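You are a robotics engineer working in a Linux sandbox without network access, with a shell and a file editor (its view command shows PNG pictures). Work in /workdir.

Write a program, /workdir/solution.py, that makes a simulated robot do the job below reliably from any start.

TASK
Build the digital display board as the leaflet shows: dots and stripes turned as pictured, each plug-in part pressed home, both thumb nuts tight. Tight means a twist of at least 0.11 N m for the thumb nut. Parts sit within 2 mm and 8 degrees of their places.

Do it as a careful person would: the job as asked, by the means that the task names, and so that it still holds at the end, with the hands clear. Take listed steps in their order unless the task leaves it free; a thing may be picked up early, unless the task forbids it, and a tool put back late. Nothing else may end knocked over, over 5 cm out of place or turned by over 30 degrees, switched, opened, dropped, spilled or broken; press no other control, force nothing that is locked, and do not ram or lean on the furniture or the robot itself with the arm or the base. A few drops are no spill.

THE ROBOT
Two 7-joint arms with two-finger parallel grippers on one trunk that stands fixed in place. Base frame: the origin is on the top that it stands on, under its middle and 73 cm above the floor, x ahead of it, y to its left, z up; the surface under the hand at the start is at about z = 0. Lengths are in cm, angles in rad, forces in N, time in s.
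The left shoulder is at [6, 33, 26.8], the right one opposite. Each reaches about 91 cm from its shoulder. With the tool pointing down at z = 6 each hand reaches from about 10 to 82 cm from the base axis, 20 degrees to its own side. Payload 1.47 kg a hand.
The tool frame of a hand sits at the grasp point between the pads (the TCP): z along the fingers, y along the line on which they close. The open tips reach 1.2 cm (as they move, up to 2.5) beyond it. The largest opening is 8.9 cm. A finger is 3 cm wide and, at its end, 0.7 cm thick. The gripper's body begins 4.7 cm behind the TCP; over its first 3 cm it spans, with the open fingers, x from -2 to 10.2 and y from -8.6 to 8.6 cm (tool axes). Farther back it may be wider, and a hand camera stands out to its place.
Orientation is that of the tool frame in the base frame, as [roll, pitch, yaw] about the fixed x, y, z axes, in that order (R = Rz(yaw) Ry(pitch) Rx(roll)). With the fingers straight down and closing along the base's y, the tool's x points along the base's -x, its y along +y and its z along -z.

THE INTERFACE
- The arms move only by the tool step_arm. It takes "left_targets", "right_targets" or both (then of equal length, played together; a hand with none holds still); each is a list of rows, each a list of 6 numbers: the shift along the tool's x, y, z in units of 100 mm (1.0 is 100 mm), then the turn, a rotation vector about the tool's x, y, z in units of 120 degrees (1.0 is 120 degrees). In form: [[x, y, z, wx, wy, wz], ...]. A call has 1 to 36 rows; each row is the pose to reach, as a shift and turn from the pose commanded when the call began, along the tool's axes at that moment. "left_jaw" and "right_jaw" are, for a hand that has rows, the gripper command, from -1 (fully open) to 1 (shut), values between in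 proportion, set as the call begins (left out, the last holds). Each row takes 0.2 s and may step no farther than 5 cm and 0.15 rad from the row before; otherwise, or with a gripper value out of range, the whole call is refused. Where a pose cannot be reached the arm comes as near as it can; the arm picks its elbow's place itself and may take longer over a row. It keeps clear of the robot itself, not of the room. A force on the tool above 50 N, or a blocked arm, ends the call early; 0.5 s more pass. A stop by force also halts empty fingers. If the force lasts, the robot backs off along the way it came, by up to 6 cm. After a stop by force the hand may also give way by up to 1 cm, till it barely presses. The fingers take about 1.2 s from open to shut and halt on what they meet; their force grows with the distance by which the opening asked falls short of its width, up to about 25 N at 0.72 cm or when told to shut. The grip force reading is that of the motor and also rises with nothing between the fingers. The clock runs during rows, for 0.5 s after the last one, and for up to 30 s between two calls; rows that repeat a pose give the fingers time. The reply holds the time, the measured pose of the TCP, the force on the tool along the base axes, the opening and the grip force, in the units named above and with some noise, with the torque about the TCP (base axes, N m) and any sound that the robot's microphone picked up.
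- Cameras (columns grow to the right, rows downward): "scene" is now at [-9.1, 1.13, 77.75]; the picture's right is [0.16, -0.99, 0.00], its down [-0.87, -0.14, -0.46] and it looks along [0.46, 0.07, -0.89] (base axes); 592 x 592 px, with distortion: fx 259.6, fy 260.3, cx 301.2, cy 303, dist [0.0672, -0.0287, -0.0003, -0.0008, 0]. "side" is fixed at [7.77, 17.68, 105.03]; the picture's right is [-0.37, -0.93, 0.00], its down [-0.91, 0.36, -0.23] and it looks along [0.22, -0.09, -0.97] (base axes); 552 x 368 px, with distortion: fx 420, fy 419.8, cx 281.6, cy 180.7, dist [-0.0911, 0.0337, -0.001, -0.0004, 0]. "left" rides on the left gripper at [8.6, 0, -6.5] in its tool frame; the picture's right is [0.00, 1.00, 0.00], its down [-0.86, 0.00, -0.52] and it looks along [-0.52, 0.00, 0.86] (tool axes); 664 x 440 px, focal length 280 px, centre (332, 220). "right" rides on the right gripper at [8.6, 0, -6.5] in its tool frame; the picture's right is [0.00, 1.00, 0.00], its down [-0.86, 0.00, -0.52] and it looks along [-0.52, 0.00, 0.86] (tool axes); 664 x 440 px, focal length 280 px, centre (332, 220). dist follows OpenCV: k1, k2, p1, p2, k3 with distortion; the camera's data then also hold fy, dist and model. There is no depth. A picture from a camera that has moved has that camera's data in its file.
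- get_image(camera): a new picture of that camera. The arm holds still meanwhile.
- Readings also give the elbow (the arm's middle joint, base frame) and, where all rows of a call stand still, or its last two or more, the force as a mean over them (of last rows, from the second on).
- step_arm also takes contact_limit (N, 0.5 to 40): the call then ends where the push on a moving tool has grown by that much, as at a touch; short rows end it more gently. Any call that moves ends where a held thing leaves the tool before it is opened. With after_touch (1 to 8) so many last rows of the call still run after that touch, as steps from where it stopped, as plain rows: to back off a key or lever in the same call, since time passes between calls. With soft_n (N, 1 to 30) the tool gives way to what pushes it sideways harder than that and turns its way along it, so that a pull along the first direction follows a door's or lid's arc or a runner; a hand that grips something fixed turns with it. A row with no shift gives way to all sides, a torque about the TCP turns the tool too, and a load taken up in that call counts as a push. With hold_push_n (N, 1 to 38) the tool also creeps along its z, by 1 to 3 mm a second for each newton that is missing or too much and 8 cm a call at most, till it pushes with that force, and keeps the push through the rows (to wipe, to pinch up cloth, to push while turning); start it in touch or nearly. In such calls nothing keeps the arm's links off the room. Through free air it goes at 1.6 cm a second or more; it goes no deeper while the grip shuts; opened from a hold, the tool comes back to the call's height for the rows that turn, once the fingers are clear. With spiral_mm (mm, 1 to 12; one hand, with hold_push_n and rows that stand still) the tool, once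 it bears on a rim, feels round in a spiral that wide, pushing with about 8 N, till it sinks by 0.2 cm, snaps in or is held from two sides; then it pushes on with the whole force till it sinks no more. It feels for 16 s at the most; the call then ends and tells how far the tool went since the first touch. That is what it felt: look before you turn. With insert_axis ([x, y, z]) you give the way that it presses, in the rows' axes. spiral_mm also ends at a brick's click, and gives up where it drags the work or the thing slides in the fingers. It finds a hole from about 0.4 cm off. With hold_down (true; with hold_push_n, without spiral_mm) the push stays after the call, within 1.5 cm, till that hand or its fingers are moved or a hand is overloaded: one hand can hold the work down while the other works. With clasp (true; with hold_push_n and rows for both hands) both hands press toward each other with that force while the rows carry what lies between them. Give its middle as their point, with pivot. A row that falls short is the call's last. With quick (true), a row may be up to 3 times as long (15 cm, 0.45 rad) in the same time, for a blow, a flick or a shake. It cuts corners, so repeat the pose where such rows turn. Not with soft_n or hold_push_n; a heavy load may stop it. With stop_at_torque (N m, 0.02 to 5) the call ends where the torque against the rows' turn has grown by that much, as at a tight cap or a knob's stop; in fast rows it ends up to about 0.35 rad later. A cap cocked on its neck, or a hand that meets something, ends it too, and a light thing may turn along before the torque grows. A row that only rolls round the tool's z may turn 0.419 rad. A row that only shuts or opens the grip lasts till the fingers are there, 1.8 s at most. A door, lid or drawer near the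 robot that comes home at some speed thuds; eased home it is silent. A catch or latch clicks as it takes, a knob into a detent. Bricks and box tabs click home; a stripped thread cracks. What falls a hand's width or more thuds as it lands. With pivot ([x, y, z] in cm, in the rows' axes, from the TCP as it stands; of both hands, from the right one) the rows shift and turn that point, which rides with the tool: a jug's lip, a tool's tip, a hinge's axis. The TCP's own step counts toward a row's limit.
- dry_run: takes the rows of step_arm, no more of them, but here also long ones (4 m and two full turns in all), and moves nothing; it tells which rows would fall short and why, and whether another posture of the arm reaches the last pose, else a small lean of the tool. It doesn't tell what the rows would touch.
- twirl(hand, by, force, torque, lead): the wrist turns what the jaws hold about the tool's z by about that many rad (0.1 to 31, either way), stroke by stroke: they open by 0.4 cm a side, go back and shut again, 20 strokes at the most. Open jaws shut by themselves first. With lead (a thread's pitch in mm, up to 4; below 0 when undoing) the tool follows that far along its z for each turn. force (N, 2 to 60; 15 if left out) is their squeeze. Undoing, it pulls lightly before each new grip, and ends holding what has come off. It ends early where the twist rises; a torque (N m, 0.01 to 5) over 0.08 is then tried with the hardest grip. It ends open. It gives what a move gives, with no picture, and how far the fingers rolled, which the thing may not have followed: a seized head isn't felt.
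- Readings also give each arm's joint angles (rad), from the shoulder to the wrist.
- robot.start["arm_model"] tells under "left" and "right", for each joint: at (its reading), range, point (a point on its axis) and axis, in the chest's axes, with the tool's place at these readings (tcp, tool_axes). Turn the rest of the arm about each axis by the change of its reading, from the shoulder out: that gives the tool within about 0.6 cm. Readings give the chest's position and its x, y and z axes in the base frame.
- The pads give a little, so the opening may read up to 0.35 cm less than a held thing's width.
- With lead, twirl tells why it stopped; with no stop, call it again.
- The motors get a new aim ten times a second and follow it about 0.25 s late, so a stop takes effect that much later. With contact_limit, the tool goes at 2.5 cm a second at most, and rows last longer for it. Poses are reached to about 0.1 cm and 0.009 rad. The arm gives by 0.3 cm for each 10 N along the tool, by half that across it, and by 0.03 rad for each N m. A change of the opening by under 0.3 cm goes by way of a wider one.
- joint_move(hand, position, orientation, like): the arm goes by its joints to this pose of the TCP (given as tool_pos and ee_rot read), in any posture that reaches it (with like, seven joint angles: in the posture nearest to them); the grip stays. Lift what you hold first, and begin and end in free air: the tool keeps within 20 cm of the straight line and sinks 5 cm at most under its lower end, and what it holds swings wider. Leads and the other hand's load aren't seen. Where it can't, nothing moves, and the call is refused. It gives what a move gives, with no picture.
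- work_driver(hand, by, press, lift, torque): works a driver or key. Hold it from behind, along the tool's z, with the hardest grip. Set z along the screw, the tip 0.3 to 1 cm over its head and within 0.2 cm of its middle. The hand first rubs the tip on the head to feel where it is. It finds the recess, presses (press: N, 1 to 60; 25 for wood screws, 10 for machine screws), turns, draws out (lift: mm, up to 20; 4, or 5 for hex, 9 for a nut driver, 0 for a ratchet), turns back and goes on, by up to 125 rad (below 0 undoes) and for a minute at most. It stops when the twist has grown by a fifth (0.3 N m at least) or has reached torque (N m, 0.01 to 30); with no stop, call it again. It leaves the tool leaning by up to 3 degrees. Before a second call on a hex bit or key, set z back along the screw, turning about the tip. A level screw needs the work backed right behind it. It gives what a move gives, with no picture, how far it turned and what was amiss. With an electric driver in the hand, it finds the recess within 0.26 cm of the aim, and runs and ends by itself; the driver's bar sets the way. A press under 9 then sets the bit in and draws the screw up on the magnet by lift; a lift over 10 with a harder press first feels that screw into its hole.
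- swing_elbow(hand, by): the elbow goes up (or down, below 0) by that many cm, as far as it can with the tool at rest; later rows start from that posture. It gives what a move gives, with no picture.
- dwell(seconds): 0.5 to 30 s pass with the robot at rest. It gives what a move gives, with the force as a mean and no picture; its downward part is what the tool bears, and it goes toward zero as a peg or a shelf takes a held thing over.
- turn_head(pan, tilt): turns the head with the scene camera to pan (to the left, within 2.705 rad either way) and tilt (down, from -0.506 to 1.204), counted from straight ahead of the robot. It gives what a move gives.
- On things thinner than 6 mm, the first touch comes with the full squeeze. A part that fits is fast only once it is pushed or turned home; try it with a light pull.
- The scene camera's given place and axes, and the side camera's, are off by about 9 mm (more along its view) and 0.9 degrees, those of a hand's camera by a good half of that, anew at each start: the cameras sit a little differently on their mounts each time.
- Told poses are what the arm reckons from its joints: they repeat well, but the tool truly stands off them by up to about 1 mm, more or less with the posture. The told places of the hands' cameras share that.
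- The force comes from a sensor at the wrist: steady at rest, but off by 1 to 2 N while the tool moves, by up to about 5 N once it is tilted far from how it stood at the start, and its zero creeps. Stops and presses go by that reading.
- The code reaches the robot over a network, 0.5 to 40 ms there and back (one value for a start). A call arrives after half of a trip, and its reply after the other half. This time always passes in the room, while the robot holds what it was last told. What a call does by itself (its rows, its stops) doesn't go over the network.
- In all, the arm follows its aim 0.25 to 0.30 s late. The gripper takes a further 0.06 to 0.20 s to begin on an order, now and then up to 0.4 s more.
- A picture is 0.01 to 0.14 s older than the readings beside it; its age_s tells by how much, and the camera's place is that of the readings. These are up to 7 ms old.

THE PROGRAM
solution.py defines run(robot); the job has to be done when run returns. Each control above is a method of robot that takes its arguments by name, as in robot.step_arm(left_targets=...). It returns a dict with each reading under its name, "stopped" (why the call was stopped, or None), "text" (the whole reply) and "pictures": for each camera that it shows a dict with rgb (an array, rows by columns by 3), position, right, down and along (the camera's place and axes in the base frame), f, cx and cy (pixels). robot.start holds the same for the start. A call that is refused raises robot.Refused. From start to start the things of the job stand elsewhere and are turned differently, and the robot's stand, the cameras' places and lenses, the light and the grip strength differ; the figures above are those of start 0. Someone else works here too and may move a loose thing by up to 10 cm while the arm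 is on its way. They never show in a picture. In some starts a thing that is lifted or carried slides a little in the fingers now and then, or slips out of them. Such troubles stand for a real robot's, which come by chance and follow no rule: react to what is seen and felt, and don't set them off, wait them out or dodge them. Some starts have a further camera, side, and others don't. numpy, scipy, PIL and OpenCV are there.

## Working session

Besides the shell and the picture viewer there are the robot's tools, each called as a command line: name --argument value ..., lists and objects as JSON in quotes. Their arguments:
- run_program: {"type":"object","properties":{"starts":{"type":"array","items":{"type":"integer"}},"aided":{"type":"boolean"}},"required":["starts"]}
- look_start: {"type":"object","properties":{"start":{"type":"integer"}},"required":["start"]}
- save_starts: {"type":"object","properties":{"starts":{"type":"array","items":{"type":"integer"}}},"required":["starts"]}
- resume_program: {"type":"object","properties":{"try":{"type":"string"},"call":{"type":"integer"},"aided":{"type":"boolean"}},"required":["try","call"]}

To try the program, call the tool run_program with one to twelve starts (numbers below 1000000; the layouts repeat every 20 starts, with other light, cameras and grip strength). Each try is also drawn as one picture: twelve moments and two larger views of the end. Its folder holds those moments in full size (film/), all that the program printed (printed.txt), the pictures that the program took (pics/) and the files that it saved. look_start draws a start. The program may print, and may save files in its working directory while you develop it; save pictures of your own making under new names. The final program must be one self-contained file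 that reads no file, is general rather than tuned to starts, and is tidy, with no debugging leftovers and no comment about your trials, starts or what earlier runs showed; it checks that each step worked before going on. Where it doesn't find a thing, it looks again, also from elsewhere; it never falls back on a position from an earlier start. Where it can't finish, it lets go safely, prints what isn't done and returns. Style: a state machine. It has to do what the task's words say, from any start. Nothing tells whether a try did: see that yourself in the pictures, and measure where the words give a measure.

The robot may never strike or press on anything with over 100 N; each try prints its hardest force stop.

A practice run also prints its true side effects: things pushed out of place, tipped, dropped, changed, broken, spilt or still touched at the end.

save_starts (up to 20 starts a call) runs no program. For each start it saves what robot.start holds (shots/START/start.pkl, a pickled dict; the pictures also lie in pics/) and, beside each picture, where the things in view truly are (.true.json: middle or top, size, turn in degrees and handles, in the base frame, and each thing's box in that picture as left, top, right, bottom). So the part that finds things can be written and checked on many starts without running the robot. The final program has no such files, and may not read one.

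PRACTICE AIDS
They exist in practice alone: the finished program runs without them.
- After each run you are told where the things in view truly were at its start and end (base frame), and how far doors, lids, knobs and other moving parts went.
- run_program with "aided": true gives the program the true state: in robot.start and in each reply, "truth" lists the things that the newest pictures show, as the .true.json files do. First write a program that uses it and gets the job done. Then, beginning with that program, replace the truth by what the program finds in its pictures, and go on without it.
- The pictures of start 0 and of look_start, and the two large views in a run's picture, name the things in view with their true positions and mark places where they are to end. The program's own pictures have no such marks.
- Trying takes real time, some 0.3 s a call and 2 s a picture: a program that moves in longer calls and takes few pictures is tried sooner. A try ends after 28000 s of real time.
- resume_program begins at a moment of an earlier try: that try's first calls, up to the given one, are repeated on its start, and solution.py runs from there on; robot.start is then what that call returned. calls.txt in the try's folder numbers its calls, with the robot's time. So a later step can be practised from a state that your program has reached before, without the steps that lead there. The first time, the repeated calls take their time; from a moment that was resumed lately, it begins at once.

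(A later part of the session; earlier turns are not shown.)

```bash
cd /workdir && cat src/d_models.py
```

```text
# ----------------------------------------------------------------------------
# The kit, the fixtures and the hand
# ----------------------------------------------------------------------------

PIN = 0.55
PCB_TOP, SOCKET_TOP, TIGHT_NUT = 1.6, 2.2, 3.55
STUDS = {"left": -7.9, "right": 7.9}
FULL_OPENING = 8.89


@dataclass(eq=False)
class Kind:
    """A sort of part. Its frame stands at its foot; a round body has its axis along z."""

    name: str
    size: tuple
    solids: list
    pins: list = ()
    round: bool = False
    spins: int = 1
    flips: bool = False

    def __post_init__(self):
        self.middle = np.array([0, 0, PIN * bool(self.pins) + self.size[2] / 2])
        self.half = np.array(self.size) / 2
        self.body = Shape(self.solids)
        self.shape = Shape(self.solids + list(self.pins))
        flips = [np.eye(3), rot(X, 180)][:1 + self.flips]
        self.same = [self.turned(rot(Z, 360 * i / self.spins) @ R) for i in range(self.spins) for R in flips]
        self.rests, self.firmness = self._rests()

    def turned(self, R):
        return pose(self.middle) @ pose(R=R) @ pose(-self.middle)

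    def _rests(self):
        """The poses in which the part lies on a level surface with its middle above the origin, and how firmly."""
        rests, firmness = [], []
        corners = self.shape.corners - self.middle
        for facet in ConvexHull(corners).equations:
            up, height = -facet[:3], -facet[3]
            R = Rotation.align_vectors([Z], [up])[0].as_matrix()
            feet = (corners[corners @ up < 0.02 - height] @ R[:2].T).astype(np.float32)
            margin = cv2.pointPolygonTest(cv2.convexHull(feet), (0, 0), True)
            if self.round and abs(up[2]) < 0.05:
                up, R, margin = Y, rot(X, 90), 0.2 * self.size[2]
            known = any(up @ (rest @ T)[2, :3] > 0.99 for rest in rests for T in self.same)
            if height < 2 and margin > 0.02 and not known:
                rests.append(pose(height * Z, R) @ pose(-self.middle))
                firmness.append(margin / height)
        return rests, firmness


def block(length, width, height, paint, top=None, x=0, y=0, z=0, **flags):
    return prism(oblong(x, y, length, width), z, z + height, paint, top, **flags)


def disc(diameter, height, paint, top=None, bottom=None, x=0, y=0, z=0, n=24):
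    return prism(circle(x, y, diameter / 2, n), z, z + height, paint, top, bottom)


def dot(x, y, diameter, z, paint):
    return mark(circle(x, y, diameter / 2, 12), z, paint)


def combs(length, apart):
    return [block(length, 0.08, PIN, "pins", y=y, thin=True) for y in (-apart / 2, apart / 2)]


def legs(apart):
    return [block(0.1, 0.1, PIN, "wire", x=x) for x in (-apart / 2, apart / 2)]


def digit():
    top = PIN + 0.85
    bars = [oblong(0.11 * y - 0.065, y, 1.0, 0.26) for y in (-1.19, 0, 1.19)]
    bars += [[(x + 0.11 * b + a, b) for a, b in oblong(0, y, 0.26, 0.95)] for x in (-0.63, 0.52) for y in (-0.6, 0.6)]
    marks = [mark(bar, top, "white") for bar in bars] + [dot(0.9, -1.24, 0.36, top, "red")]
    return Kind("digit", (2.5, 3.4, 0.85), [block(2.5, 3.4, 0.85, "grey", "face", z=PIN), *marks], combs(1.2, 2.54))


def colon():
    marks = [dot(0, y, 0.38, PIN + 0.85, "white") for y in (-0.6, 0.6)]
    return Kind("colon", (1.0, 3.4, 0.85), [block(1.0, 3.4, 0.85, "grey", "black", z=PIN), *marks], combs(0.45, 2.54), spins=2)


def chip(name, length, width, spot, text, rows):
    marks = [dot(*spot, 0.3, PIN + 0.45, "white"), mark(oblong(0.2, 0, text, 0.33), PIN + 0.45, "text")]
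    return Kind(name, (length, width, 0.45), [block(length, width, 0.45, "black", z=PIN), *marks], combs(length - 0.35, rows))


def capacitor(name, diameter, height, paint, apart):
    sleeve = ["stripe" if abs(i - 13) <= 1 else paint for i in range(27)]
    marks = [dot(0, 0, 0.8 * diameter, PIN + height, "lid"), mark(oblong(-0.45 * diameter, 0, 0.1 * diameter, 0.32 * diameter), PIN + height, "stripe")]
    return Kind(name, (diameter, diameter, height), [disc(diameter, height, sleeve, z=PIN, n=27), *marks], legs(apart), round=True)


def ring(name, diameter, height, paint, top, hole):
    mouth = dot(0, 0, hole, height, "hole")
    solids = [disc(diameter, height, paint, top, top), mouth, mouth.moved(pose(height * Z, rot(X, 180)))]
    return Kind(name, (diameter, diameter, height), solids, round=True, spins=24, flips=True)


def cap(paint):
    solids = [disc(1.28, 0.92, paint), dot(0, 0, 0.45, 0, "hole").moved(pose(R=rot(X, 180)))]
    return Kind(f"{paint} cap", (1.28, 1.28, 0.92), solids, round=True, spins=24)


def pane():
    outline = [(i * x, j * y) for i, j in ((1, 1), (-1, 1), (-1, -1), (1, -1)) for x, y in ((8.8, 1.85), (8.55, 2.1))[::i * j]]
    holes = [dot(x, 0, 0.48, 0.25, "hole") for x in (-7.9, 7.9)]
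    return Kind("pane", (17.6, 4.2, 0.25), [prism(outline, 0, 0.25, "glass"), *holes], spins=2)


KINDS = {kind.name: kind for kind in [
    digit(), colon(), pane(), cap("red"), cap("yellow"),
    chip("long chip", 3.55, 1.5, (-1.37, -0.51), 1.5, 1.2),
    chip("short chip", 2.0, 1.0, (-0.58, -0.29), 1.0, 0.76),
    capacitor("blue capacitor", 1.3, 2.15, "blue", 0.5),
    capacitor("brown capacitor", 1.0, 1.55, "brown", 0.35),
    Kind("relay", (1.9, 1.5, 1.45), [block(1.9, 1.5, 1.45, "orange", z=PIN)], combs(1.25, 1.0), spins=2),
    Kind("buzzer", (1.6, 1.6, 0.95), [disc(1.6, 0.95, "black", z=PIN), dot(0, 0, 0.26, PIN + 0.95, "pit")], legs(0.65),
         round=True, spins=2),
    Kind("fuse", (0.62, 0.62, 3.2), [disc(0.62, 0.6, "metal", n=12), disc(0.58, 2.0, "white", z=0.6, n=12),
                                     disc(0.62, 0.6, "metal", z=2.6, n=12)], round=True, spins=24, flips=True),
    Kind("cell", (2.0, 2.0, 0.32), [disc(2.0, 0.32, "metal", "mirror", "mirror")], round=True, spins=24, flips=True),
    ring("spacer", 1.1, 1.7, "nylon", "white", 0.5),
    ring("nut", 1.8, 0.72, "knurl", "brass", 0.44),
]}


@dataclass(eq=False)
class Seat:
    """Where a part belongs in the board's frame: x runs to the right and y to the back."""

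    label: str
    kind: Kind
    place: np.ndarray
    entry: float = PIN  # how far above its place the part first meets the board
    push: float = 14.0  # the force that sends it home, N
    snaps: bool = True
    drop: float = 0.0  # how far above its place it may be let go


def lying(name, x, y, z, R):
    """The pose of a part on its side, from its middle."""
    return pose([x, y, z], R) @ pose(-KINDS[name].middle)


def seat(label, name, x, y, z=SOCKET_TOP - PIN, R=None, **how):
    return Seat(label, KINDS[name], pose([x, y, z]) if R is None else lying(name, x, y, z, R), **how)


SEATS = [
    *[seat(f"digit {i + 1}", "digit", x, 3.3) for i, x in enumerate((-5.1, -2.2, 2.2, 5.1))],
    seat("colon", "colon", 0, 3.3),
    seat("long chip", "long chip", -5.2, -1.2), seat("short chip", "short chip", -0.4, -1.2),
    seat("blue capacitor", "blue capacitor", 3.4, -1.2), seat("brown capacitor", "brown capacitor", 6.8, -1.2),
    seat("relay", "relay", -6.8, -4.3), seat("buzzer", "buzzer", -3.4, -4.3),
    seat("fuse", "fuse", 0.1, -4.3, 2.4, rot(Y, 90) @ rot(Z, 90), entry=0.5),
    seat("cell", "cell", 3.5, -4.3, 2.6, rot(X, 90), entry=0.9, push=6, snaps=False, drop=0.5),
    *[seat(f"{paint} cap", f"{paint} cap", x, -4.3, 2.05, entry=0.45, push=17) for paint, x in (("red", 6.1), ("yellow", 8.3))],
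    *[seat(f"{side} spacer", "spacer", x, 3.3, PCB_TOP, entry=2.95, push=6, snaps=False, drop=1.0) for side, x in STUDS.items()],
    seat("pane", "pane", 0, 3.3, 3.3, entry=1.25, push=6, snaps=False),
    *[seat(f"{side} nut", "nut", x, 3.3, 3.9, entry=0.65, push=5, snaps=False) for side, x in STUDS.items()],
]

# Where the rack keeps parts, in its own frame.
HOMES = {"pane": pose([0, 4.2, 2]), "fuse": lying("fuse", 0.45, -4.8, 2, rot(Y, 90) @ rot(Z, 90)), "cell": lying("cell", 5.4, -4.8, 2, rot(X, 90))}


def socket(x, y, length, width, slot, apart, foot=PCB_TOP, paint="black"):
    slots = [mark(oblong(x, y + dy, slot, 0.16), foot + 0.6, "pit") for dy in {-apart / 2, apart / 2}]
    return [block(length, width, 0.6, paint, x=x, y=y, z=foot), *slots]


def board_shape():
    solids = [block(23.35, 13.1, 0.5, "navy", y=0.15)]
    for i in (-1, 1):
        for j in (-1, 1):
            solids += [block(0.5, 1.7, 1.22, "navy", x=9.8 * i, y=0.15 + 5.7 * j, z=0.5),
                       block(1.2, 0.5, 1.22, "navy", x=8.95 * i, y=0.15 + 6.3 * j, z=0.5)]
        solids += [dot(10.8 * i, 0.15, 0.8, 0.5, "metal"), disc(0.36, 2.95, "metal", x=7.9 * i, y=3.3, z=PCB_TOP, n=8),
                   block(0.5, 0.9, 0.9, "metal", x=0.1 + i, y=-4.3, z=PCB_TOP, thin=True),
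                   block(0.1, 0.6, 1.0, "metal", x=0.1 + 1.73 * i, y=-4.3, z=PCB_TOP, thin=True),
                   block(1.2, 1.2, 0.43, "black", x=7.2 + 1.1 * i, y=-4.3, z=PCB_TOP),
                   disc(0.4, 0.47, "metal", x=7.2 + 1.1 * i, y=-4.3, z=2.03, n=8)]
    solids += [block(19, 12, 0.16, "green", y=0.15, z=PCB_TOP - 0.16), block(2.6, 0.9, 0.9, "black", x=3.5, y=-4.3, z=PCB_TOP)]
    for row in [(x, 3.3, 2.3, 3.2, 1.32, 2.54) for x in (-5.1, -2.2, 2.2, 5.1)] + [
            (0, 3.3, 1.0, 3.2, 0.56, 2.54), (-5.2, -1.2, 3.8, 1.8, 3.35, 1.2), (-0.4, -1.2, 2.2, 1.3, 1.75, 0.76),
            (3.4, -1.2, 1.3, 0.9, 0.65, 0), (6.8, -1.2, 1.1, 0.9, 0.49, 0), (-6.8, -4.3, 2.1, 1.7, 1.35, 1.0),
            (-3.4, -4.3, 1.5, 1.0, 0.9, 0)]:
        solids += socket(*row)
    return Shape(solids, 0.25)


def foam_shape():
    solids = [block(18, 13.6, 1.0, "pink")]
    for row in [(x, 4.0, 2.5, 3.4, 1.35, 2.54) for x in (-6.6, -2.2, 2.2, 6.6)] + [
            (-7.0, -2.6, 1.2, 3.4, 0.6, 2.54), (-2.0, -0.4, 4.0, 2.0, 3.4, 1.2), (2.8, -0.4, 1.5, 1.1, 0.7, 0),
            (6.8, -0.4, 1.3, 1.1, 0.55, 0), (-2.0, -4.4, 2.4, 1.5, 1.8, 0.76), (2.8, -4.4, 2.3, 1.9, 1.4, 1.0),
            (6.8, -4.4, 1.7, 1.2, 0.95, 0)]:
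        solids += socket(*row, foot=1.0, paint="pink")
    return Shape(solids, 0.3)


def rack_shape():
    solids = [block(19, 13.6, 1.0, "pine"), block(2.9, 1.1, 0.8, "pine", x=5.4, y=-4.8, z=1)]
    for i in (-1, 1):
        solids += [block(0.75, 3.2, 1.0, "pine", x=5.5 * i, y=4.2, z=1), block(0.35, 1.25, 0.9, "pine", x=0.45 + i, y=-4.8, z=1),
                   disc(0.3, 0.8, "pine", x=-5.4 + 1.8 * i, y=-0.6, z=1, n=6)]
    return Shape(solids, 0.3)


BOARD, FOAM, RACK = board_shape(), foam_shape(), rack_shape()
LEAFLET = Shape([prism([(0, 0), (22, 0), (22, 34), (20, 34)], -21, 21, "print").moved(pose(R=rot(X, 90)))], 0.5)
FULL_RACK = Shape(RACK.solids + [KINDS["pane"].solids[0].moved(HOMES["pane"])], 0.3)


# The camera mast and the columns of the arms.
STAND = Shape([disc(10, 12, "black", n=12), block(20, 5.5, 4, "black", x=-1.5, z=8),
               disc(5.4, 75, "black", n=8).moved(pose([-1.5, 0, 11], rot(Y, -11))),
               *[disc(width, height, "paper", x=6, y=y, n=16) for y in (33, -33) for width, height in ((9.6, 20), (12.8, 1.2))]], 0.3)


def room_shape(board, leaflets):
    """What the arms keep clear of, from the board's place and the poses that the leaflet may have."""
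    walls = [block(400, 100, 280, "paper", y=board[1] + 61.5 + 50, z=-80), block(100, 400, 280, "paper", x=board[0] + 39 + 50, z=-80)]
    return Shape(walls + STAND.solids + [solid.moved(T) for T in leaflets for solid in LEAFLET.solids])


# Spheres round the hand in the tool frame (x, y, z, radius); the last HAND_TIPS are the fingers.
HAND_BALLS = np.array([[0, 0, -13, 5], [0, 2.5, -8.5, 4], [0, -2.5, -8.5, 4], [0, 6, -5, 2.6], [0, -6, -5, 2.6],
                       [8.9, 0, -6.8, 2.3], [6, 0, -10, 2.3], [0, 2.5, -2, 2.2], [0, -2.5, -2, 2.2], [0, 0, 0.8, 1.7]])
HAND_TIPS = 3


def fingertip(opening):
    """How far the fingers reach beyond the TCP."""
    return np.sqrt(5.5 ** 2 - (opening / 2 - 0.9) ** 2) - 3.03


def finger_solids(opening):
    """The plate, the rib and the links of both fingers, in the tool frame."""
    y, z = 0.51 * opening - 0.014, fingertip(opening)

    def rib(half, outline):
        return prism(outline, -half, half, "black").moved(pose(R=np.array([Y, Z, X]).T))

    plate = [(-1.6, z - 4.1), (-1.6, z - 0.23), (-1.37, z), (1.37, z), (1.6, z - 0.23), (1.6, z - 4.1)]
    finger = [prism(plate, -y - 0.62, -y, "black").moved(pose(R=rot(X, 90))),
              rib(0.8, oblong(y + 0.96, z - 2.4, 0.69, 2.48)),
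              rib(2.3, [(y + 0.1, z - 4.4), (y + 0.7, z - 3.9), (y + 1.5, z - 4.2), (y + 1.6, z - 5.0), (2.7, -7.5), (0.3, -7.5)]),
              rib(1.1, [(y, z - 3.4), (y + 1.5, z - 3.4), (0.6 * y + 4.5, -5.5), (0.6 * y + 0.7, -5.5)])]
    return finger + [solid.moved(pose(R=rot(Z, 180))) for solid in finger]
```

```bash
cd /workdir && cat src/e_view.py src/f_fit.py
```

```text
# ----------------------------------------------------------------------------
# Pictures
# ----------------------------------------------------------------------------

# How each paint looks: mean and spread of log red/green, log green/blue and log brightness against the table nearby.
LOOKS = {
    "wood": [(0.25, 0.29, 0.0, 0.03, 0.04, 0.08, 0.97), (0.22, 0.21, -0.03, 0.03, 0.05, 0.14, 0.03)],
    "pine": [(0.23, 0.31, 0.02, 0.03, 0.04, 0.11, 1.0)],
    "pink": [(0.39, -0.05, 0.08, 0.03, 0.03, 0.1, 1.0)],
    "green": [(-0.41, 0.29, -0.43, 0.07, 0.04, 0.1, 0.49), (-0.58, 0.38, -0.44, 0.06, 0.04, 0.1, 0.31),
              (-0.23, 0.18, -0.32, 0.08, 0.05, 0.19, 0.2)],
    "navy": [(-0.2, -0.3, -0.33, 0.04, 0.04, 0.11, 0.52), (-0.11, -0.22, -0.36, 0.04, 0.04, 0.12, 0.48)],
    "paper": [(0.03, 0.02, 0.25, 0.04, 0.04, 0.2, 1.0)],
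    "print": [(0.03, 0.02, 0.25, 0.04, 0.04, 0.2, 0.5), (-0.3, 0.2, -0.3, 0.3, 0.2, 0.4, 0.5)],
    "black": [(0.05, -0.01, -0.62, 0.03, 0.03, 0.17, 0.79), (0.18, 0.15, -0.44, 0.04, 0.06, 0.31, 0.16),
              (0.06, 0.02, -0.13, 0.03, 0.03, 0.33, 0.06)],
    "face": [(0.07, 0.02, -0.6, 0.04, 0.04, 0.16, 0.67), (0.08, 0.05, 0.07, 0.03, 0.03, 0.35, 0.33)],
    "white": [(0.06, 0.04, 0.49, 0.03, 0.03, 0.14, 0.87), (0.06, 0.03, -0.35, 0.03, 0.03, 0.33, 0.13)],
    "grey": [(0.07, 0.02, 0.38, 0.03, 0.04, 0.17, 0.84), (0.0, -0.08, 0.12, 0.04, 0.04, 0.31, 0.16)],
    "text": [(0.04, 0.02, 0.02, 0.02, 0.03, 0.17, 0.76), (0.05, 0.0, -0.51, 0.03, 0.03, 0.16, 0.24)],
    "red": [(0.95, 0.14, -0.35, 0.08, 0.06, 0.13, 0.6), (0.61, 0.13, -0.11, 0.17, 0.11, 0.22, 0.4)],
    "yellow": [(0.2, 0.94, 0.13, 0.03, 0.14, 0.12, 0.71), (0.17, 0.58, 0.27, 0.05, 0.18, 0.15, 0.29)],
    "orange": [(0.41, 0.79, 0.04, 0.04, 0.14, 0.13, 0.76), (0.32, 0.42, 0.16, 0.04, 0.09, 0.18, 0.24)],
    "blue": [(-0.29, -0.52, -0.25, 0.08, 0.05, 0.14, 0.53), (-0.11, -0.39, -0.05, 0.07, 0.08, 0.2, 0.29),
             (0.06, -0.16, 0.16, 0.08, 0.13, 0.25, 0.18)],
    "brown": [(0.54, 0.21, -0.43, 0.07, 0.06, 0.14, 0.64), (0.28, 0.11, 0.0, 0.09, 0.07, 0.19, 0.36)],
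    "stripe": [(0.06, 0.0, 0.45, 0.04, 0.05, 0.15, 0.92), (0.0, -0.18, 0.13, 0.04, 0.07, 0.25, 0.08)],
    "metal": [(0.06, 0.01, 0.31, 0.04, 0.04, 0.2, 0.68), (0.17, 0.16, 0.12, 0.03, 0.05, 0.21, 0.27),
              (-0.06, -0.02, -0.08, 0.07, 0.09, 0.29, 0.05)],
    "lid": [(0.2, 0.14, 0.14, 0.04, 0.07, 0.15, 0.52), (0.07, -0.01, 0.41, 0.03, 0.05, 0.18, 0.48)],
    "nylon": [(0.07, 0.04, 0.4, 0.03, 0.04, 0.14, 0.7), (0.12, 0.12, 0.31, 0.03, 0.04, 0.19, 0.3)],
    "wire": [(0.2, 0.15, -0.07, 0.04, 0.06, 0.22, 0.55), (0.08, 0.01, 0.39, 0.04, 0.05, 0.23, 0.29),
             (0.12, -0.1, -0.2, 0.1, 0.1, 0.24, 0.16)],
    "mirror": [(0.16, 0.2, 0.32, 0.03, 0.03, 0.13, 0.6), (0.16, 0.2, 0.32, 0.03, 0.03, 0.13, 0.3),
               (0.09, 0.04, 0.42, 0.03, 0.04, 0.13, 0.1)],
    "brass": [(0.25, 0.66, -0.09, 0.03, 0.08, 0.21, 0.79), (0.05, 0.29, 0.55, 0.05, 0.22, 0.14, 0.21)],
    "knurl": [(0.37, 0.9, -0.2, 0.03, 0.13, 0.13, 0.57), (0.24, 0.45, 0.16, 0.04, 0.16, 0.13, 0.43)],
    "glass": [(1.05, 0.16, -1.33, 0.02, 0.07, 0.16, 0.8), (0.88, 0.14, -1.12, 0.1, 0.1, 0.23, 0.2)],
    "hole": [(0.05, 0.06, -0.11, 0.03, 0.04, 0.47, 0.77), (0.26, 0.73, -0.39, 0.05, 0.15, 0.29, 0.23)],
    "pit": [(0.05, -0.01, -1.05, 0.03, 0.03, 0.38, 0.91), (0.57, -0.08, -0.74, 0.11, 0.03, 0.35, 0.09)],
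    "pins": [(0.16, 0.14, -0.16, 0.03, 0.04, 0.29, 0.84), (0.12, 0.05, -0.58, 0.04, 0.05, 0.25, 0.12),
             (0.27, 0.34, -0.14, 0.04, 0.07, 0.19, 0.05)],
}
PAINTS = list(LOOKS)
# Shade darkens a paint and tints it like the table. Odds of each depth of shade on level, slanted and upright faces:
SHADES = np.outer([0, 0.25, 0.5, 0.75, 1, 1.25], [0.11, 0.13, -0.7])
SHADE_ODDS = np.array([[0.85, 0.1, 0.03, 0.012, 0.005, 0.003], [0.3, 0.3, 0.2, 0.12, 0.06, 0.02], [0.03, 0.08, 0.17, 0.3, 0.3, 0.12]])
# The large surfaces by which the light is judged (table, foam, board, fixture): mean look and spread of the hue.
GROUNDS = np.float32([[0.25, 0.3, 0, 0.035, 0.04], [0.39, -0.04, 0.06, 0.04, 0.04], [-0.45, 0.33, -0.45, 0.16, 0.08], [-0.16, -0.26, -0.38, 0.07, 0.06]])

# Colours are binned, more finely near that of the table; the last bin stands for pixels that tell nothing.
BINS = np.array([44, 44, 28])
BIN_MIDDLE, BIN_SCALE, BIN_STEP = np.array([0.2, 0.2, -0.3]), np.array([0.2, 0.2, 1.0]), np.array([0.1, 0.11, 0.085])
BLIND = BINS.prod()


def colour_bins(features):
    index = np.clip(np.arcsinh((features - BIN_MIDDLE) / BIN_SCALE) / BIN_STEP + BINS / 2, 0, BINS - 1).astype(np.uint16)
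    return ((index[..., 0] * BINS[1] + index[..., 1]) * BINS[2] + index[..., 2]).astype(np.uint16)


def paint_costs():
    """For each paint, slope of the face and colour bin, how unlikely the face is to look like that."""
    scales = [BIN_MIDDLE[i] + BIN_SCALE[i] * np.sinh((np.arange(BINS[i]) + 0.5 - BINS[i] / 2) * BIN_STEP[i]) for i in range(3)]
    table = np.zeros((len(PAINTS), len(SHADE_ODDS), BLIND + 1), np.float32)
    for rows, blobs in zip(table, LOOKS.values()):
        blobs = np.array(blobs)
        means = blobs[:, :3] + SHADES[:, None]
        bells = [np.exp(-0.5 * ((scales[i] - means[..., i, None]) / blobs[:, 3 + i, None]) ** 2) / blobs[:, 3 + i, None] for i in range(3)]
        density = np.einsum("k,ska,skb,skc->sabc", blobs[:, 6], *bells).reshape(len(SHADES), -1)
        rows[:, :-1] = -np.log(SHADE_ODDS @ density + 3)
    return table.reshape(-1, BLIND + 1)


COSTS = paint_costs()


def look_of(paints, upward):
    """The rows of COSTS for paints on faces whose normals have these upward parts."""
    return 3 * paints + (upward < 0.85) + (upward < 0.3)


def log_colour(rgb):
    r, g, b = cv2.split(np.log(cv2.GaussianBlur(rgb.astype(np.float32), (0, 0), 0.6) + 8))
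    return cv2.merge([r - g, g - b, (r + 2 * g + b) / 4])


def told_pose(picture):
    axes = np.array([picture["right"], picture["down"], picture["along"]], float).T
    return pose(picture["position"], Rotation.from_matrix(axes).as_matrix())


class Camera:
    """A hand camera: where the robot says it is mounted, how far off it and the fingers truly sit, and its colour cast."""

    def __init__(self, picture, tool):
        self.told_mount = inv(tool) @ told_pose(picture)
        self.error, self.finger_error = np.eye(4), np.eye(4)
        self.focal, self.centre = float(picture["f"]), np.float32([picture["cx"], picture["cy"]]) - 0.5
        self.casts = []

    def balance(self, colour):
        """Take the colour cast out of a picture, going by the bare table in this and earlier ones."""
        chroma = colour[::6, ::6, :2].reshape(-1, 2) - GROUNDS[0, :2]
        lit = colour[::6, ::6, 2].ravel() > np.log(90)
        cast = np.median(self.casts, axis=0) if self.casts else np.zeros(2)
        for reach in (0.14, 0.08):
            table = lit & (np.linalg.norm(chroma - cast, axis=1) < reach)
            if table.mean() > 0.2:
                cast = np.median(chroma[table], axis=0)
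        if len(self.casts) < 9:
            self.casts.append(cast)
        colour[..., :2] -= np.median(self.casts, axis=0)


class View:
    """A picture from a hand camera, with what is known to be in the way."""

    def __init__(self, picture, camera, opening, balls, held=None):
        self.rgb = np.asarray(picture["rgb"])
        self.smooth = cv2.GaussianBlur(self.rgb, (0, 0), 0.7)
        self.camera, self.opening, self.balls = camera, opening, balls
        self.told = told_pose(picture)
        self.held = held
        self.size = np.array(self.rgb.shape[1::-1])
        self.blocked = self.colours = self.bins = self.ground = None
        self.develop()

    eye = property(lambda self: self.told @ self.camera.error)
    tool = property(lambda self: self.told @ inv(self.camera.told_mount) @ self.camera.finger_error)

    def develop(self):
        self.blocked = self._blocked()
        self.colours = self._colours()

    def pixels(self, local):
        return local[..., :2] / np.maximum(local[..., 2:], 0.5) * self.camera.focal + self.camera.centre

    def project(self, points):
        return self.pixels(apply(inv(self.eye), points))

    def rays(self, pixels):
        flat = (np.asarray(pixels, float) - self.camera.centre) / self.camera.focal
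        return unit(np.concatenate([flat, np.ones_like(flat[..., :1])], -1)) @ self.eye[:3, :3].T

    def at_height(self, pixels, z):
        rays, origin = self.rays(pixels), self.eye[:3, 3]
        return origin + rays * (z - origin[2]) / np.minimum(rays[..., 2:], -1e-3)

    def offsets(self, pixels):
        """Places in the flattened picture; those outside it fall on its blind border."""
        u, v = (np.clip(pixels[..., i] + 0.5, 0, self.size[i] - 1).astype(np.int32) for i in (0, 1))
        return v * np.int32(self.size[0]) + u

    def sees(self, points):
        return ~self.blocked.ravel()[self.offsets(self.project(points))]

    def grid(self, step):
        return np.stack(np.meshgrid(*[(np.arange(n // step) + 0.5) * step - 0.5 for n in self.size]), -1)

    def enlarged(self, coarse):
        return cv2.resize(coarse, tuple(self.size), interpolation=cv2.INTER_LINEAR)

    def draw(self, canvas, solids, T, value=None):
        """Fill in the faces that the solids turn to the camera, with the value or their paints."""
        local = inv(self.eye) @ T
        eye = inv(local)[:3, 3]
        for solid in solids:
            corners = apply(local, solid.corners)
            for k in np.flatnonzero(solid.normals @ eye > solid.offsets):
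                loop = in_front(corners[solid.faces[k]])
                if len(loop) > 2:
                    outline = np.round(self.pixels(loop) * 8).astype(np.int32)
                    look = look_of(PAINTS.index(solid.paints[k]), T[2, :3] @ solid.normals[k])
                    cv2.fillConvexPoly(canvas, outline, int(look) if value is None else value, shift=3)

    def expect(self, things):
        """Work out how well the table and the things on it, as (shape, pose) from the bottom up, explain each pixel."""
        self.bins = self.colours.copy()
        paints = np.full(self.bins.shape, look_of(PAINTS.index("wood"), 1), np.uint8)
        for shape, T in things:
            self.draw(paints, shape.in_drawing_order(apply(inv(T), self.eye[:3, 3])), T)
        near = np.ones((3, 3), np.uint8)
        self.ground = np.minimum.reduce([COSTS[layer, self.bins] for layer in (paints, cv2.dilate(paints, near), cv2.erode(paints, near))])
        for shape, T in things:
            if shape is LEAFLET:
                self.overlook(shape.solids, shifted(T, -0.3 * T[:3, 0]))
        return paints

    def overlook(self, solids, T):
        """From now on the pixels that show these solids tell nothing."""
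        mask = np.zeros(self.bins.shape, np.uint8)
        self.draw(mask, solids, T, 1)
        covered = cv2.dilate(mask, np.ones((5, 5), np.uint8)) > 0
        self.bins[covered], self.ground[covered] = BLIND, 0

    def _blocked(self):
        """The pixels that show the robot itself or what it holds."""
        rays = self.rays(self.grid(4))
        reach = self.balls[:, :3] - self.eye[:3, 3]
        along = rays @ reach.T
        arms = ((np.sum(reach ** 2, 1) - along ** 2 < self.balls[:, 3] ** 2) & (along > 0)).any(2)
        mask = self.enlarged(arms.astype(np.uint8))
        self.draw(mask, STAND.solids, np.eye(4), 1)
        self.draw(mask, finger_solids(self.opening), self.tool, 1)
        if self.held:
            self.draw(mask, self.held[0].shape.solids, self.tool @ self.held[1], 1)
        mask = cv2.dilate(mask, np.ones((9, 9) if self.camera.error[:3, 3].any() else (29, 29), np.uint8))
        mask[[0, -1]] = mask[:, [0, -1]] = 1
        return mask > 0

    def _colours(self):
        """Each pixel's colour, with the light that falls there taken out."""
        colour = log_colour(self.rgb)
        self.camera.balance(colour)
        small = colour[2::4, 2::4]
        match = np.exp(-0.25 * (((small[:, :, None, :2] - GROUNDS[:, :2]) / GROUNDS[:, 3:]) ** 2).sum(3))
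        samples, trust = small[..., 2] - GROUNDS[match.argmax(2), 2], match.max(2) * ~self.blocked[2::4, 2::4]
        light = np.full_like(samples, np.sum(samples * trust) / (trust.sum() + 1e-6))
        for blur, slack in ((12, 1.0), (5, 0.35), (3, 0.2)):
            weight = trust * np.exp(-0.5 * ((samples - light) / slack) ** 2)
            light = (cv2.GaussianBlur(samples * weight, (0, 0), blur) + 0.02 * light) / (cv2.GaussianBlur(weight, (0, 0), blur) + 0.02)
        colour[..., 2] -= self.enlarged(light)
        return np.where(self.blocked, BLIND, colour_bins(colour)).astype(np.uint16)


def in_front(loop, near=1.0):
    """The part of a polygon, in camera axes, that lies in front of the camera."""
    if loop[:, 2].min() >= near:
        return loop
    kept = []
    for a, b in zip(loop, np.roll(loop, -1, 0)):
        if a[2] >= near:
            kept.append(a)
        if (a[2] < near) != (b[2] < near):
            kept.append(a + (b - a) * (near - a[2]) / (b[2] - a[2]))
    return np.array(kept)

# ----------------------------------------------------------------------------
# Fitting shapes to pictures
# ----------------------------------------------------------------------------

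RANDOM = np.random.default_rng(0)


def nudged(T, centre, moves):
    """The pose T after each of the moves: a shift and a rotation vector about the centre, in base axes."""
    moves = np.atleast_2d(moves)
    turns = Rotation.from_rotvec(moves[:, 3:]).as_matrix()
    poses = np.tile(np.eye(4), (len(moves), 1, 1))
    poses[:, :3, :3] = turns @ T[:3, :3]
    poses[:, :3, 3] = turns @ (T[:3, 3] - centre) + centre + moves[:, :3]
    return poses


def likeness(views, shape, poses, step, shaded=False):
    """How much better than the ground behind it the shape explains the pictures at each pose, and its area in them.

    With `shaded`, faces that the shape itself hides are left out; that is slower.
    """
    points, areas, paints = shape.skin(step)
    poses = np.reshape(poses, (-1, 4, 4))
    looks = look_of(paints, poses[:, 2, :3] @ unit(areas).T) * (BLIND + 1)
    score, area = np.zeros((2, len(poses)))
    for view in views:
        for i in range(0, len(poses), 400):
            local = (inv(view.eye) @ poses[i:i + 400]).astype(np.float32)
            seen = points @ local[:, :3, :3].transpose(0, 2, 1) + local[:, None, :3, 3]
            eyes = -np.einsum("nab,na->nb", local[:, :3, :3], local[:, :3, 3])
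            weight = np.maximum(0, eyes @ areas.T - np.sum(areas * points, 1)) * view.camera.focal ** 2 / np.maximum(seen[..., 2], 3) ** 3
            if shaded:
                weight *= [~shape.hides(points, eye) for eye in eyes]
            at = view.offsets(view.pixels(seen))
            bins = view.bins.ravel()[at]
            score[i:i + 400] += np.sum(weight * (view.ground.ravel()[at] - COSTS.ravel()[looks[i:i + 400] + bins]), 1)
            area[i:i + 400] += np.sum(weight * (bins != BLIND), 1)
    return score, area


def climb(score, T, centre, play, rounds=8, tries=100):
    """The best pose near T, found by drawing poses ever closer round the best ones so far."""
    mean, cover = np.zeros(6), play.T @ play
    for _ in range(rounds):
        moves = np.vstack([mean, RANDOM.multivariate_normal(mean, cover, tries)])
        best = moves[np.argsort(-score(nudged(T, centre, moves)))[:tries // 8]]
        cover = 0.3 * cover + 0.7 * (best - mean).T @ (best - mean) / len(best)
        mean = best.mean(0)
    return nudged(T, centre, mean)[0]


class Outline:
    """The edges of a shape as they are found in a picture, within `reach` pixels of where its pose puts them."""

    def __init__(self, view, shape, T, reach, others=(), among=None):
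        self.view = view
        points, steps, one, two, paints, printed = shape.edges
        eye = apply(inv(T), view.eye[:3, 3])
        first, second = np.sum(one * (eye - points), 1) > 0, np.sum(two * (eye - points), 1) > 0
        keep = ((first ^ second) | (first & second & (paints[:, 0] != paints[:, 1]))) & (~printed | (reach < 2.5))
        keep &= among(points) if among else view.sees(apply(T, points))
        for blocker, place, grow in [(shape, T, -0.005), *[(*other, 0.08) for other in others]]:
            keep[keep] = ~blocker.hides(apply(inv(place) @ T, points[keep]), apply(inv(place), view.eye[:3, 3]), grow)
        self.points = points[keep]
        self.pixels = view.project(apply(T, self.points))
        along = view.project(apply(T, self.points + steps[keep])) - self.pixels
        self.normals = unit(along)[:, ::-1] * [1, -1]
        self.lengths = np.minimum(np.linalg.norm(along, axis=1), 4)
        self.weights = self.lengths
        if keep.any():
            self._search(unit(along), reach)

    def _search(self, along, reach):
        across = np.arange(-reach - 1, reach + 1.1, 0.5)
        line = self.pixels[:, None] + across[:, None] * self.normals[:, None]
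        lines = [(line + k * along[:, None]).astype(np.float32) for k in (-1, 0, 1)]
        profile = sum(cv2.remap(self.view.smooth, places, None, cv2.INTER_LINEAR).astype(np.float32) for places in lines)
        slope = np.linalg.norm(profile[:, 2:] - profile[:, :-2], axis=2) / (profile[:, 1:-1].mean((1, 2)) + 90)[:, None]
        peaks = slope[:, 1:-1] * (slope[:, 1:-1] >= np.maximum(slope[:, 2:], slope[:, :-2]))
        i = (peaks * np.exp(-0.5 * (across[2:-2] / reach) ** 2)).argmax(1)
        rows = np.arange(len(i))
        before, top, after = (slope[rows, i + k] for k in range(3))
        offset = across[2 + i] + np.clip(0.25 * (before - after) / np.minimum(before - 2 * top + after, -1e-6), -0.5, 0.5)
        self.pixels = self.pixels + offset[:, None] * self.normals
        self.weights = self.lengths * np.clip((peaks[rows, i] - 0.03) / 0.08, 0, 1)

    def misses(self, T):
        return np.sum((self.view.project(apply(T, self.points)) - self.pixels) * self.normals, 1)


def share_found(outlines, poses):
    found = sum(outline.weights @ np.exp(-outline.misses(T) ** 2) for outline, T in zip(outlines, poses))
    return found / (sum(outline.lengths.sum() for outline in outlines) + 1e-6)


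def descend(misses, weights, spread, scale, guess=0):
    """The values, each about zero within its spread, that make the misses least. Misses over `scale` count little."""
    spread = np.asarray(spread, float)
    guess = guess + np.zeros(len(spread))
    start = misses(guess)
    slopes = np.stack([(misses(guess + 1e-3 * row) - start) / 1e-3 for row in np.diag(spread)], 1)
    x = guess / spread
    start = start - slopes @ x
    for _ in range(5):
        trust = 0.1 * weights / (scale ** 2 + (start + slopes @ x) ** 2)
        x = -np.linalg.solve((slopes.T * trust) @ slopes + np.eye(len(x)), (slopes.T * trust) @ start)
    return x * spread


def snug(views, shape, T, play, reaches=(3, 2, 1.5), others=(), among=None):
    """The pose near T at which the edges fit best, and the share of the edges that are found there."""
    start, centre, x = T, apply(T, shape.centre), 0
    for reach in reaches:
        outlines = [Outline(view, shape, T, reach, others, among) for view in views]

        def misses(values):
            moved = nudged(start, centre, values @ play)[0]
            return np.concatenate([outline.misses(moved) for outline in outlines])

        x = descend(misses, np.concatenate([outline.weights for outline in outlines]), np.ones(len(play)), reach / 4, x)
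        T = nudged(start, centre, x @ play)[0]
    return T, share_found(outlines, [T] * len(outlines))


def level(shift, turn):
    """The play of a thing that stays flat on the table: each row is a likely move, as `nudged` takes it."""
    return np.diag([shift, shift, 0, 0, 0, turn])[[0, 1, 5]]


def free(shift, turn):
    return np.diag([shift] * 3 + [turn] * 3)


def difference(a, b):
    """The shift and the rotation vector that lead from the pose b to a, in base axes."""
    return np.r_[a[:3, 3] - b[:3, 3], rotvec(a[:3, :3] @ b[:3, :3].T)]


def calibrate(camera, views, board):
    """Find how the camera truly sits, from pictures that show the fingers and the board with the hand turned different ways.

    Returns the board's pose, and the least share of edges found on the board or the fingers.
    """
    sightings, shares = [], []
    for view in views:
        view.expect([])
        T = climb(lambda poses: likeness([view], BOARD, poses, 0.5)[0], board, board[:3, 3], level(1.2, 0.04))
        T = climb(lambda poses: likeness([view], BOARD, poses, 0.4)[0], T, T[:3, 3], np.diag([0.2, 0.2, 0.5, 0.015, 0.015, 0.01]), 6, 60)
        T, share = snug([view], BOARD, T, free(0.3, 0.02), (5, 3, 2, 1.5))
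        sightings.append(inv(view.eye) @ T)
        shares.append(share)
    fingers = [Shape(finger_solids(view.opening), 0.08) for view in views]
    spread = np.r_[free(0.4, 0.006).diagonal(), 0.07, 0.07, 0.04, 1, 1, 0.003]
    x = np.zeros(len(spread))
    for reach in (0, 9, 6, 4, 2.5, 1.5, 1.5):
        outlines = [Outline(view, shape, view.tool, reach, among=lambda p: p[:, 2] > fingertip(view.opening) - 2.8)
                    for view, shape in zip(views, fingers) if reach]

        def misses(values):
            camera.error, camera.finger_error = twist(values[:6]), pose(values[6:9])
            place = board @ twist(np.r_[values[9:11], 0, 0, 0, values[11]])
            apart = [difference(view.eye @ T, place) / free(0.05, 0.002).diagonal() * (reach + 1) / 12 for view, T in zip(views, sightings)]
            return np.concatenate(apart + [outline.misses(outline.view.tool) for outline in outlines])

        weights = np.concatenate([np.full(6 * len(views), 90)] + [outline.weights / 3 for outline in outlines])
        x = descend(misses, weights, spread, (reach + 1) / 4 if reach else 3, x)
        misses(x)
    for view in views:
        view.develop()
    return board @ twist(np.r_[x[9:11], 0, 0, 0, x[11]]), min(np.median(shares), share_found(outlines, [view.tool for view in views]))
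```

```bash
cd /workdir && cat src/g_arm.py src/h_scene.py
```

```text
# ----------------------------------------------------------------------------
# Moving the arms
# ----------------------------------------------------------------------------

CRUISE_HEIGHT = 9.0
ROOM_MARGIN = 1.2
CAMERA_PLACE, CAMERA_TILT = np.array([8.6, 0, -6.4]), 31.2


class Trouble(Exception):
    """A step did not work; the state machine decides how to go on."""


def between(a, b, shift_step, turn_step, long_way=False):
    """Poses from a (left out) to b, evenly spaced. The turn about the vertical may go the long way round."""
    turn = b[:3, :3] @ a[:3, :3].T
    spin = np.arctan2(turn[1, 0] - turn[0, 1], turn[0, 0] + turn[1, 1])
    tip = rotvec(rot(Z, -np.degrees(spin)) @ turn)
    if long_way:
        spin -= np.copysign(2 * np.pi, spin)
    shift = b[:3, 3] - a[:3, 3]
    n = int(max(np.linalg.norm(shift) / shift_step, np.hypot(spin, np.linalg.norm(tip)) / turn_step)) + 1
    return [pose(a[:3, 3] + t * shift, rot(Z, np.degrees(t * spin)) @ twist(np.r_[0, 0, 0, t * tip])[:3, :3] @ a[:3, :3])
            for t in np.arange(1, n + 1) / n]


def through(poses, shift_step=3.5, turn_step=0.135):
    return [T for a, b in zip(poses, poses[1:]) for T in between(a, b, shift_step, turn_step)]


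def at_cruise(T):
    """The pose T, raised till the whole hand is above the things on the table."""
    lowest = (apply(T, HAND_BALLS[:, :3])[:, 2] - HAND_BALLS[:, 3]).min()
    return shifted(T, max(0.0, CRUISE_HEIGHT - lowest) * Z)


def looking(point, distance, side, lean, off=0.0):
    """The tool pose whose camera sees the point from that distance, `off` degrees from its axis away from the fingers."""
    R = downward(side, lean)
    ray = R @ rot(Y, off - CAMERA_TILT) @ Z
    return pose(np.asarray(point) - distance * ray - R @ CAMERA_PLACE, R)


class Arm:
    def __init__(self, rig, name):
        self.rig, self.name = rig, name
        self.chain = Chain(rig.reading["arm_model"][name], np.array(rig.reading["chest position"]))
        self.camera = Camera(rig.reading["pictures"][name], self.told)
        self.told_aim = self.told
        self.held = None

    def _read(self, key):
        return np.array(self.rig.reading[f"{self.name}_{key}"], float)

    told = property(lambda self: pose(self._read("tool_pos"), Rotation.from_euler("xyz", self._read("ee_rot")).as_matrix()))
    pose = property(lambda self: self.told @ self.camera.finger_error)
    aim = property(lambda self: self.told_aim @ self.camera.finger_error)
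    joints = property(lambda self: self._read("joint angles"))
    opening = property(lambda self: float(self._read("opening")))
    force = property(lambda self: self._read("ft_force"))
    torque = property(lambda self: self._read("ft_torque"))
    other = property(lambda self: self.rig.arms["right" if self.name == "left" else "left"])

    def look(self):
        picture = self.rig.robot.get_image(camera=self.name)["pictures"][self.name]
        return View(picture, self.camera, self.opening, self.balls_in_sight(), self.held)

    def balls_in_sight(self):
        """Spheres (x, y, z, radius) round what the camera may see of the arms."""
        centres, radii = self.spheres(self.joints)
        others, _ = self.other.spheres(self.other.joints)
        return np.vstack([np.c_[centres[0], radii][:-len(HAND_BALLS) - 4], np.c_[others[0], radii + 1.5]])

    # -- plain moves

    def follow(self, poses, width=None, rest=0, **options):
        """Go through the poses, one to a row. Tells why the robot stopped, if it did."""
        poses = [T @ inv(self.camera.finger_error) for T in list(poses) + [poses[-1]] * rest]
        if width is not None:
            options[f"{self.name}_jaw"] = float(np.clip(1 - 2 * width / FULL_OPENING, -1, 1))
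        while poses:
            rows = []
            for T in poses[:36]:
                step = inv(self.told_aim) @ T
                turn = rotvec(step[:3, :3])
                if rows and np.linalg.norm(turn) > 2.9:
                    break
                rows.append([float(v) for v in np.r_[step[:3, 3] / 10, turn / np.radians(120)]])
            stopped = self.rig.call("step_arm", **{f"{self.name}_targets": rows}, **options)["stopped"]
            if stopped:
                self.told_aim = self.told
                return stopped
            self.told_aim, poses = poses[len(rows) - 1], poses[len(rows):]
        return None

    def glide(self, *poses, step=3.5, **options):
        return self.follow(through([self.aim, *poses], step), **options)

    def stay(self, rows=1, **options):
        return self.follow([self.aim] * rows, **options)

    # -- moves that keep clear of the room

    def spheres(self, q):
        centres, radii = self.chain.spheres(q)
        tools = self.chain.tool_at(q)
        hand = np.einsum("nab,kb->nka", tools[:, :3, :3], HAND_BALLS[:, :3]) + tools[:, None, :3, 3]
        return np.concatenate([centres, hand], 1), np.r_[radii, HAND_BALLS[:, 3]]

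    def clearance(self, q, alone=False):
        """The least gap, at each posture, to the room, the arm's own upper part and the other arm."""
        centres, radii = self.spheres(q)
        gap = (self.rig.room.distance(centres[:, 2:]) - radii[2:]).min(1)
        links = slice(2, -len(HAND_BALLS))
        gap = np.minimum(gap, self.rig.relief.under_balls(centres[:, links], radii[links]).min(1) + 0.5)
        hand = len(radii) - len(HAND_BALLS) - 4
        own = np.linalg.norm(centres[:, hand:, None] - centres[:, None, :5], axis=-1) - radii[hand:, None] - radii[:5]
        gap = np.minimum(gap, own.min((1, 2)) + 1.5)
        if not alone:
            others, other_radii = self.other.spheres(self.other.joints)
            apart = np.linalg.norm(centres[:, :, None] - others[0], axis=-1) - radii[:, None] - other_radii
            gap = np.minimum(gap, apart.min((1, 2)))
        return gap

    def track(self, q, poses):
        """The postures (n x rows x 7) that the arm takes along the poses from the postures q, and which get through."""
        q = np.atleast_2d(q)
        path, good = [], np.ones(len(q), bool)
        for T in poses:
            after, reached = self.chain.solve(np.tile(T, (len(q), 1, 1)), q, rounds=8)
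            good &= reached & (self.chain.slack(after) > 0.02) & (np.abs(after - q).max(1) < 0.8)
            path.append(after)
            q = after
            if not good.any():
                break
        return np.stack(path, 1), good

    def strain(self, q, poses, alone=False):
        """How awkward it is to go through the poses from each of the postures q; infinite where it can't be done."""
        path, good = self.track(q, poses)
        if not good.any():
            return np.full(len(good), np.inf)
        gap = self.clearance(path.reshape(-1, 7), alone).reshape(len(path), -1).min(1)
        slack = self.chain.slack(path).min(1)
        cost = (np.abs(path[:, -1, 2]) + 0.5 * np.abs(path[:, -1, 4]) + np.maximum(0, 5 - gap)
                + 8 * np.maximum(0, 0.2 - slack))
        return np.where(good & (gap > ROOM_MARGIN), cost, np.inf)

    def best_postures(self, poses, alone=False):
        """Postures above the first pose from which all the poses are reached, the easiest first, and their strain."""
        top = at_cruise(poses[0])
        q = self.chain.postures(poses[0])
        if len(q):
            path, good = self.track(q, through([poses[0], top]))
            q = path[good, -1]
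        if not len(q):
            return q, np.zeros(0)
        cost = self.strain(q, [top] + through([top, *poses]), alone)
        order = [i for i in np.argsort(cost) if np.isfinite(cost[i])]
        return q[order], cost[order]

    def reach_cost(self, *poses):
        cost = self.best_postures(poses, alone=True)[1]
        return cost[0] if len(cost) else np.inf

    def _safe(self, path):
        """Whether a path of postures keeps its distance, or at least comes no closer than it starts."""
        gap = self.clearance(np.vstack([self.joints, path]))
        return gap.min() > min(ROOM_MARGIN, gap[0] - 0.15)

    def _go(self, poses, **options):
        stopped = self.follow(poses, **options)
        if stopped or np.linalg.norm(self.pose[:3, 3] - poses[-1][:3, 3]) > 0.6:
            raise Trouble(f"the {self.name} arm did not get through: {stopped or 'it fell short'}")

    def rise(self):
        top = at_cruise(self.pose)
        if top[2, 3] > self.pose[2, 3] + 0.3:
            self._go(through([self.pose, top]))

    def travel(self, target, then=(), width=None, low=None):
        """Go to the target, in a posture from which the poses `then` can be reached.

        `low` tells whether a row of poses clears the things on the table; without it the hand goes over the top.
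        """
        postures, costs = self.best_postures([target, *then])
        here, top = self.pose, at_cruise(target)
        routes = [through([here, at_cruise(here)]) + between(at_cruise(here), top, 3.5, 0.135, way) + through([top, target])
                  for way in (False, True)]
        if low and low(through([here, target], 0.7, 0.07)):
            routes.insert(0, through([here, target]))
        for route in routes:
            path, good = self.track(self.joints, route)
            if good[0] and self._safe(path[0]):
                cost = self.strain(path[:, -1], [target] + through([target, *then]))[0]
                if cost < (costs[0] + 1.2 if len(costs) else np.inf):
                    return self._go(route, width=width, rest=1)
        if not len(postures):
            raise Trouble(f"the {self.name} arm can't reach {target[:3, 3].round(1)}")
        self.rise()
        if not any(self._swing(q) for q in postures[:4]):
            raise Trouble(f"the {self.name} arm finds no free way to {target[:3, 3].round(1)}")
        return self._go(through([self.pose, target]), width=width, rest=1)

    def _swing(self, goal):
        """Change to a posture by the joints, straight or by way of a raised one."""
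        start = self.joints
        middle = (start + goal) / 2
        raised = middle - [0, 0.3, 0, 0.1, 0, 0, 0]
        ahead = np.r_[self.chain.postures(pose(self.chain.shoulder + [30, -0.15 * self.chain.shoulder[1], -3], downward(0)))[0, :6], middle[6]]
        for stops in ([goal], [raised, goal], [ahead, goal]):
            path = np.vstack([np.linspace(a, b, 30) for a, b in zip([start] + stops, stops)])
            centres, radii = self.spheres(path)
            if self._safe(path) and (centres[:, :, 2] - radii).min() > CRUISE_HEIGHT - 2.5:
                try:
                    for q in stops:
                        self._joint_move(q)
                    return True
                except self.rig.robot.Refused:
                    start = self.joints
        return False

    def _joint_move(self, q):
        T = self.chain.tool_at(q)[0]
        reply = self.rig.call("joint_move", hand=self.name, position=T[:3, 3].tolist(), like=q.tolist(),
                              orientation=Rotation.from_matrix(T[:3, :3]).as_euler("xyz").tolist())
        self.told_aim = self.told if reply["stopped"] else T
        if reply["stopped"]:
            raise Trouble(f"the {self.name} arm was stopped: {reply['stopped']}")


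class Rig:
    """The robot with its latest readings, and the room as far as it is known."""

    def __init__(self, robot):
        self.robot, self.reading = robot, robot.start
        self.room = self.relief = self.busy = None
        self.arms = {name: Arm(self, name) for name in ("left", "right")}

    def call(self, control, **arguments):
        self.reading = getattr(self.robot, control)(**arguments)
        return self.reading

# ----------------------------------------------------------------------------
# Finding the fixtures
# ----------------------------------------------------------------------------

FACING_ROBOT = rot(Z, -90)
PLAN_STEP = 0.5
PLAN = np.stack(np.meshgrid(np.arange(-5, 70, PLAN_STEP), np.arange(-65, 60, PLAN_STEP), [0.0], indexing="ij"), -1)[:, :, 0]


def rough_board(pictures):
    """Where pictures of any camera show a green board with a navy rim, or None."""
    green, navy, bare = np.zeros((3, *PLAN.shape[:2]), np.float32)
    for picture in pictures:
        local = apply(inv(told_pose(picture)), PLAN + 1.3 * Z)
        flat = local[..., :2] / np.maximum(local[..., 2:], 1)
        square = np.sum(flat ** 2, -1, keepdims=True)
        k1, k2 = picture.get("dist", (0, 0))[:2]
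        pixels = flat * (1 + k1 * square + k2 * square ** 2) * picture["f"] + [picture["cx"], picture["cy"]]
        pixels = np.where((square < 2.2) & (local[..., 2:] > 1), pixels, -9).astype(np.float32)
        a, b, _ = cv2.split(cv2.remap(log_colour(np.asarray(picture["rgb"])), pixels, None, cv2.INTER_LINEAR))
        green += (a < -0.15) & (b > 0.05)
        navy += (a < -0.08) & (b < -0.15)
        bare += (a > 0.13) & (b > 0.18)

    def within(layer, length, width):
        size = int(length / PLAN_STEP) | 1, int(width / PLAN_STEP) | 1
        return cv2.boxFilter(layer, -1, size, normalize=False, borderType=cv2.BORDER_CONSTANT) * PLAN_STEP ** 2

    score = (2 * within(green, 19, 12) - within(green, 29, 20) + 2 * (within(navy, 24, 14) - within(navy, 17, 10))
             - within(bare, 22, 12))
    return pose(PLAN.reshape(-1, 3)[score.argmax()], FACING_ROBOT) if score.max() > 25 else None


def evidence(views, paint, z):
    """For each point of the plan at the height z, how much better the paint explains it than what is known so far."""
    total, count = np.zeros((2, *PLAN.shape[:2]), np.float32)
    for view in views:
        at = view.offsets(view.project(PLAN + z * Z))
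        bins = view.bins.ravel()[at]
        weight = (bins != BLIND) * (20 / np.linalg.norm(PLAN - view.eye[:3, 3], axis=2)) ** 4
        total += weight * (view.ground.ravel()[at] - COSTS[look_of(paint, 1), bins])
        count += weight
    return total / (count + 0.05)


def seek(views, shape, headings=range(0, 360, 5)):
    """Where a large thing stands on the table, and the share of its edges that are found there."""
    points, areas, paints = shape.skin(0.5)
    low = (areas[:, 2] > 0) & (points[:, 2] < 4)
    layers = {layer: evidence(views, *layer) for layer in set(zip(paints[low], np.round(points[low, 2] + 0.01)))}
    half = int(np.linalg.norm(points[low], axis=1).max() / PLAN_STEP) + 6
    starts = []
    for degrees in headings:
        cells = np.round(points @ rot(Z, degrees)[:2].T / PLAN_STEP).astype(int) + half
        score = 0
        for (paint, z), layer in layers.items():
            stencil = np.zeros((2 * half + 1, 2 * half + 1), np.float32)
            chosen = low & (paints == paint) & (np.round(points[:, 2] + 0.01) == z)
            np.add.at(stencil, tuple(cells[chosen].T), areas[chosen, 2])
            stencil -= 0.8 * cv2.GaussianBlur(stencil, (0, 0), 3)
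            score = score + cv2.filter2D(layer, -1, stencil, borderType=cv2.BORDER_CONSTANT)
        starts.append((score.max(), pose(PLAN.reshape(-1, 3)[score.argmax()], rot(Z, degrees))))
    fits = []
    for _ in range(2):
        if starts:
            T = max(starts, key=lambda start: start[0])[1]
            starts = [start for start in starts if angle_between(start[1][:3, 0], T[:3, 0]) > 45]
            near = sorted(views, key=lambda view: -view.sees(apply(T, points[low][::7])).sum())[:5]
            T = climb(lambda poses: likeness(near, shape, poses, 0.6)[0], T, T[:3, 3], level(0.5, 0.04), 6, 60)
            fits.append(snug(near, shape, T, level(0.3, 0.02), (5, 3, 2, 1.5)))
    return max(fits, key=lambda fit: fit[1])
```

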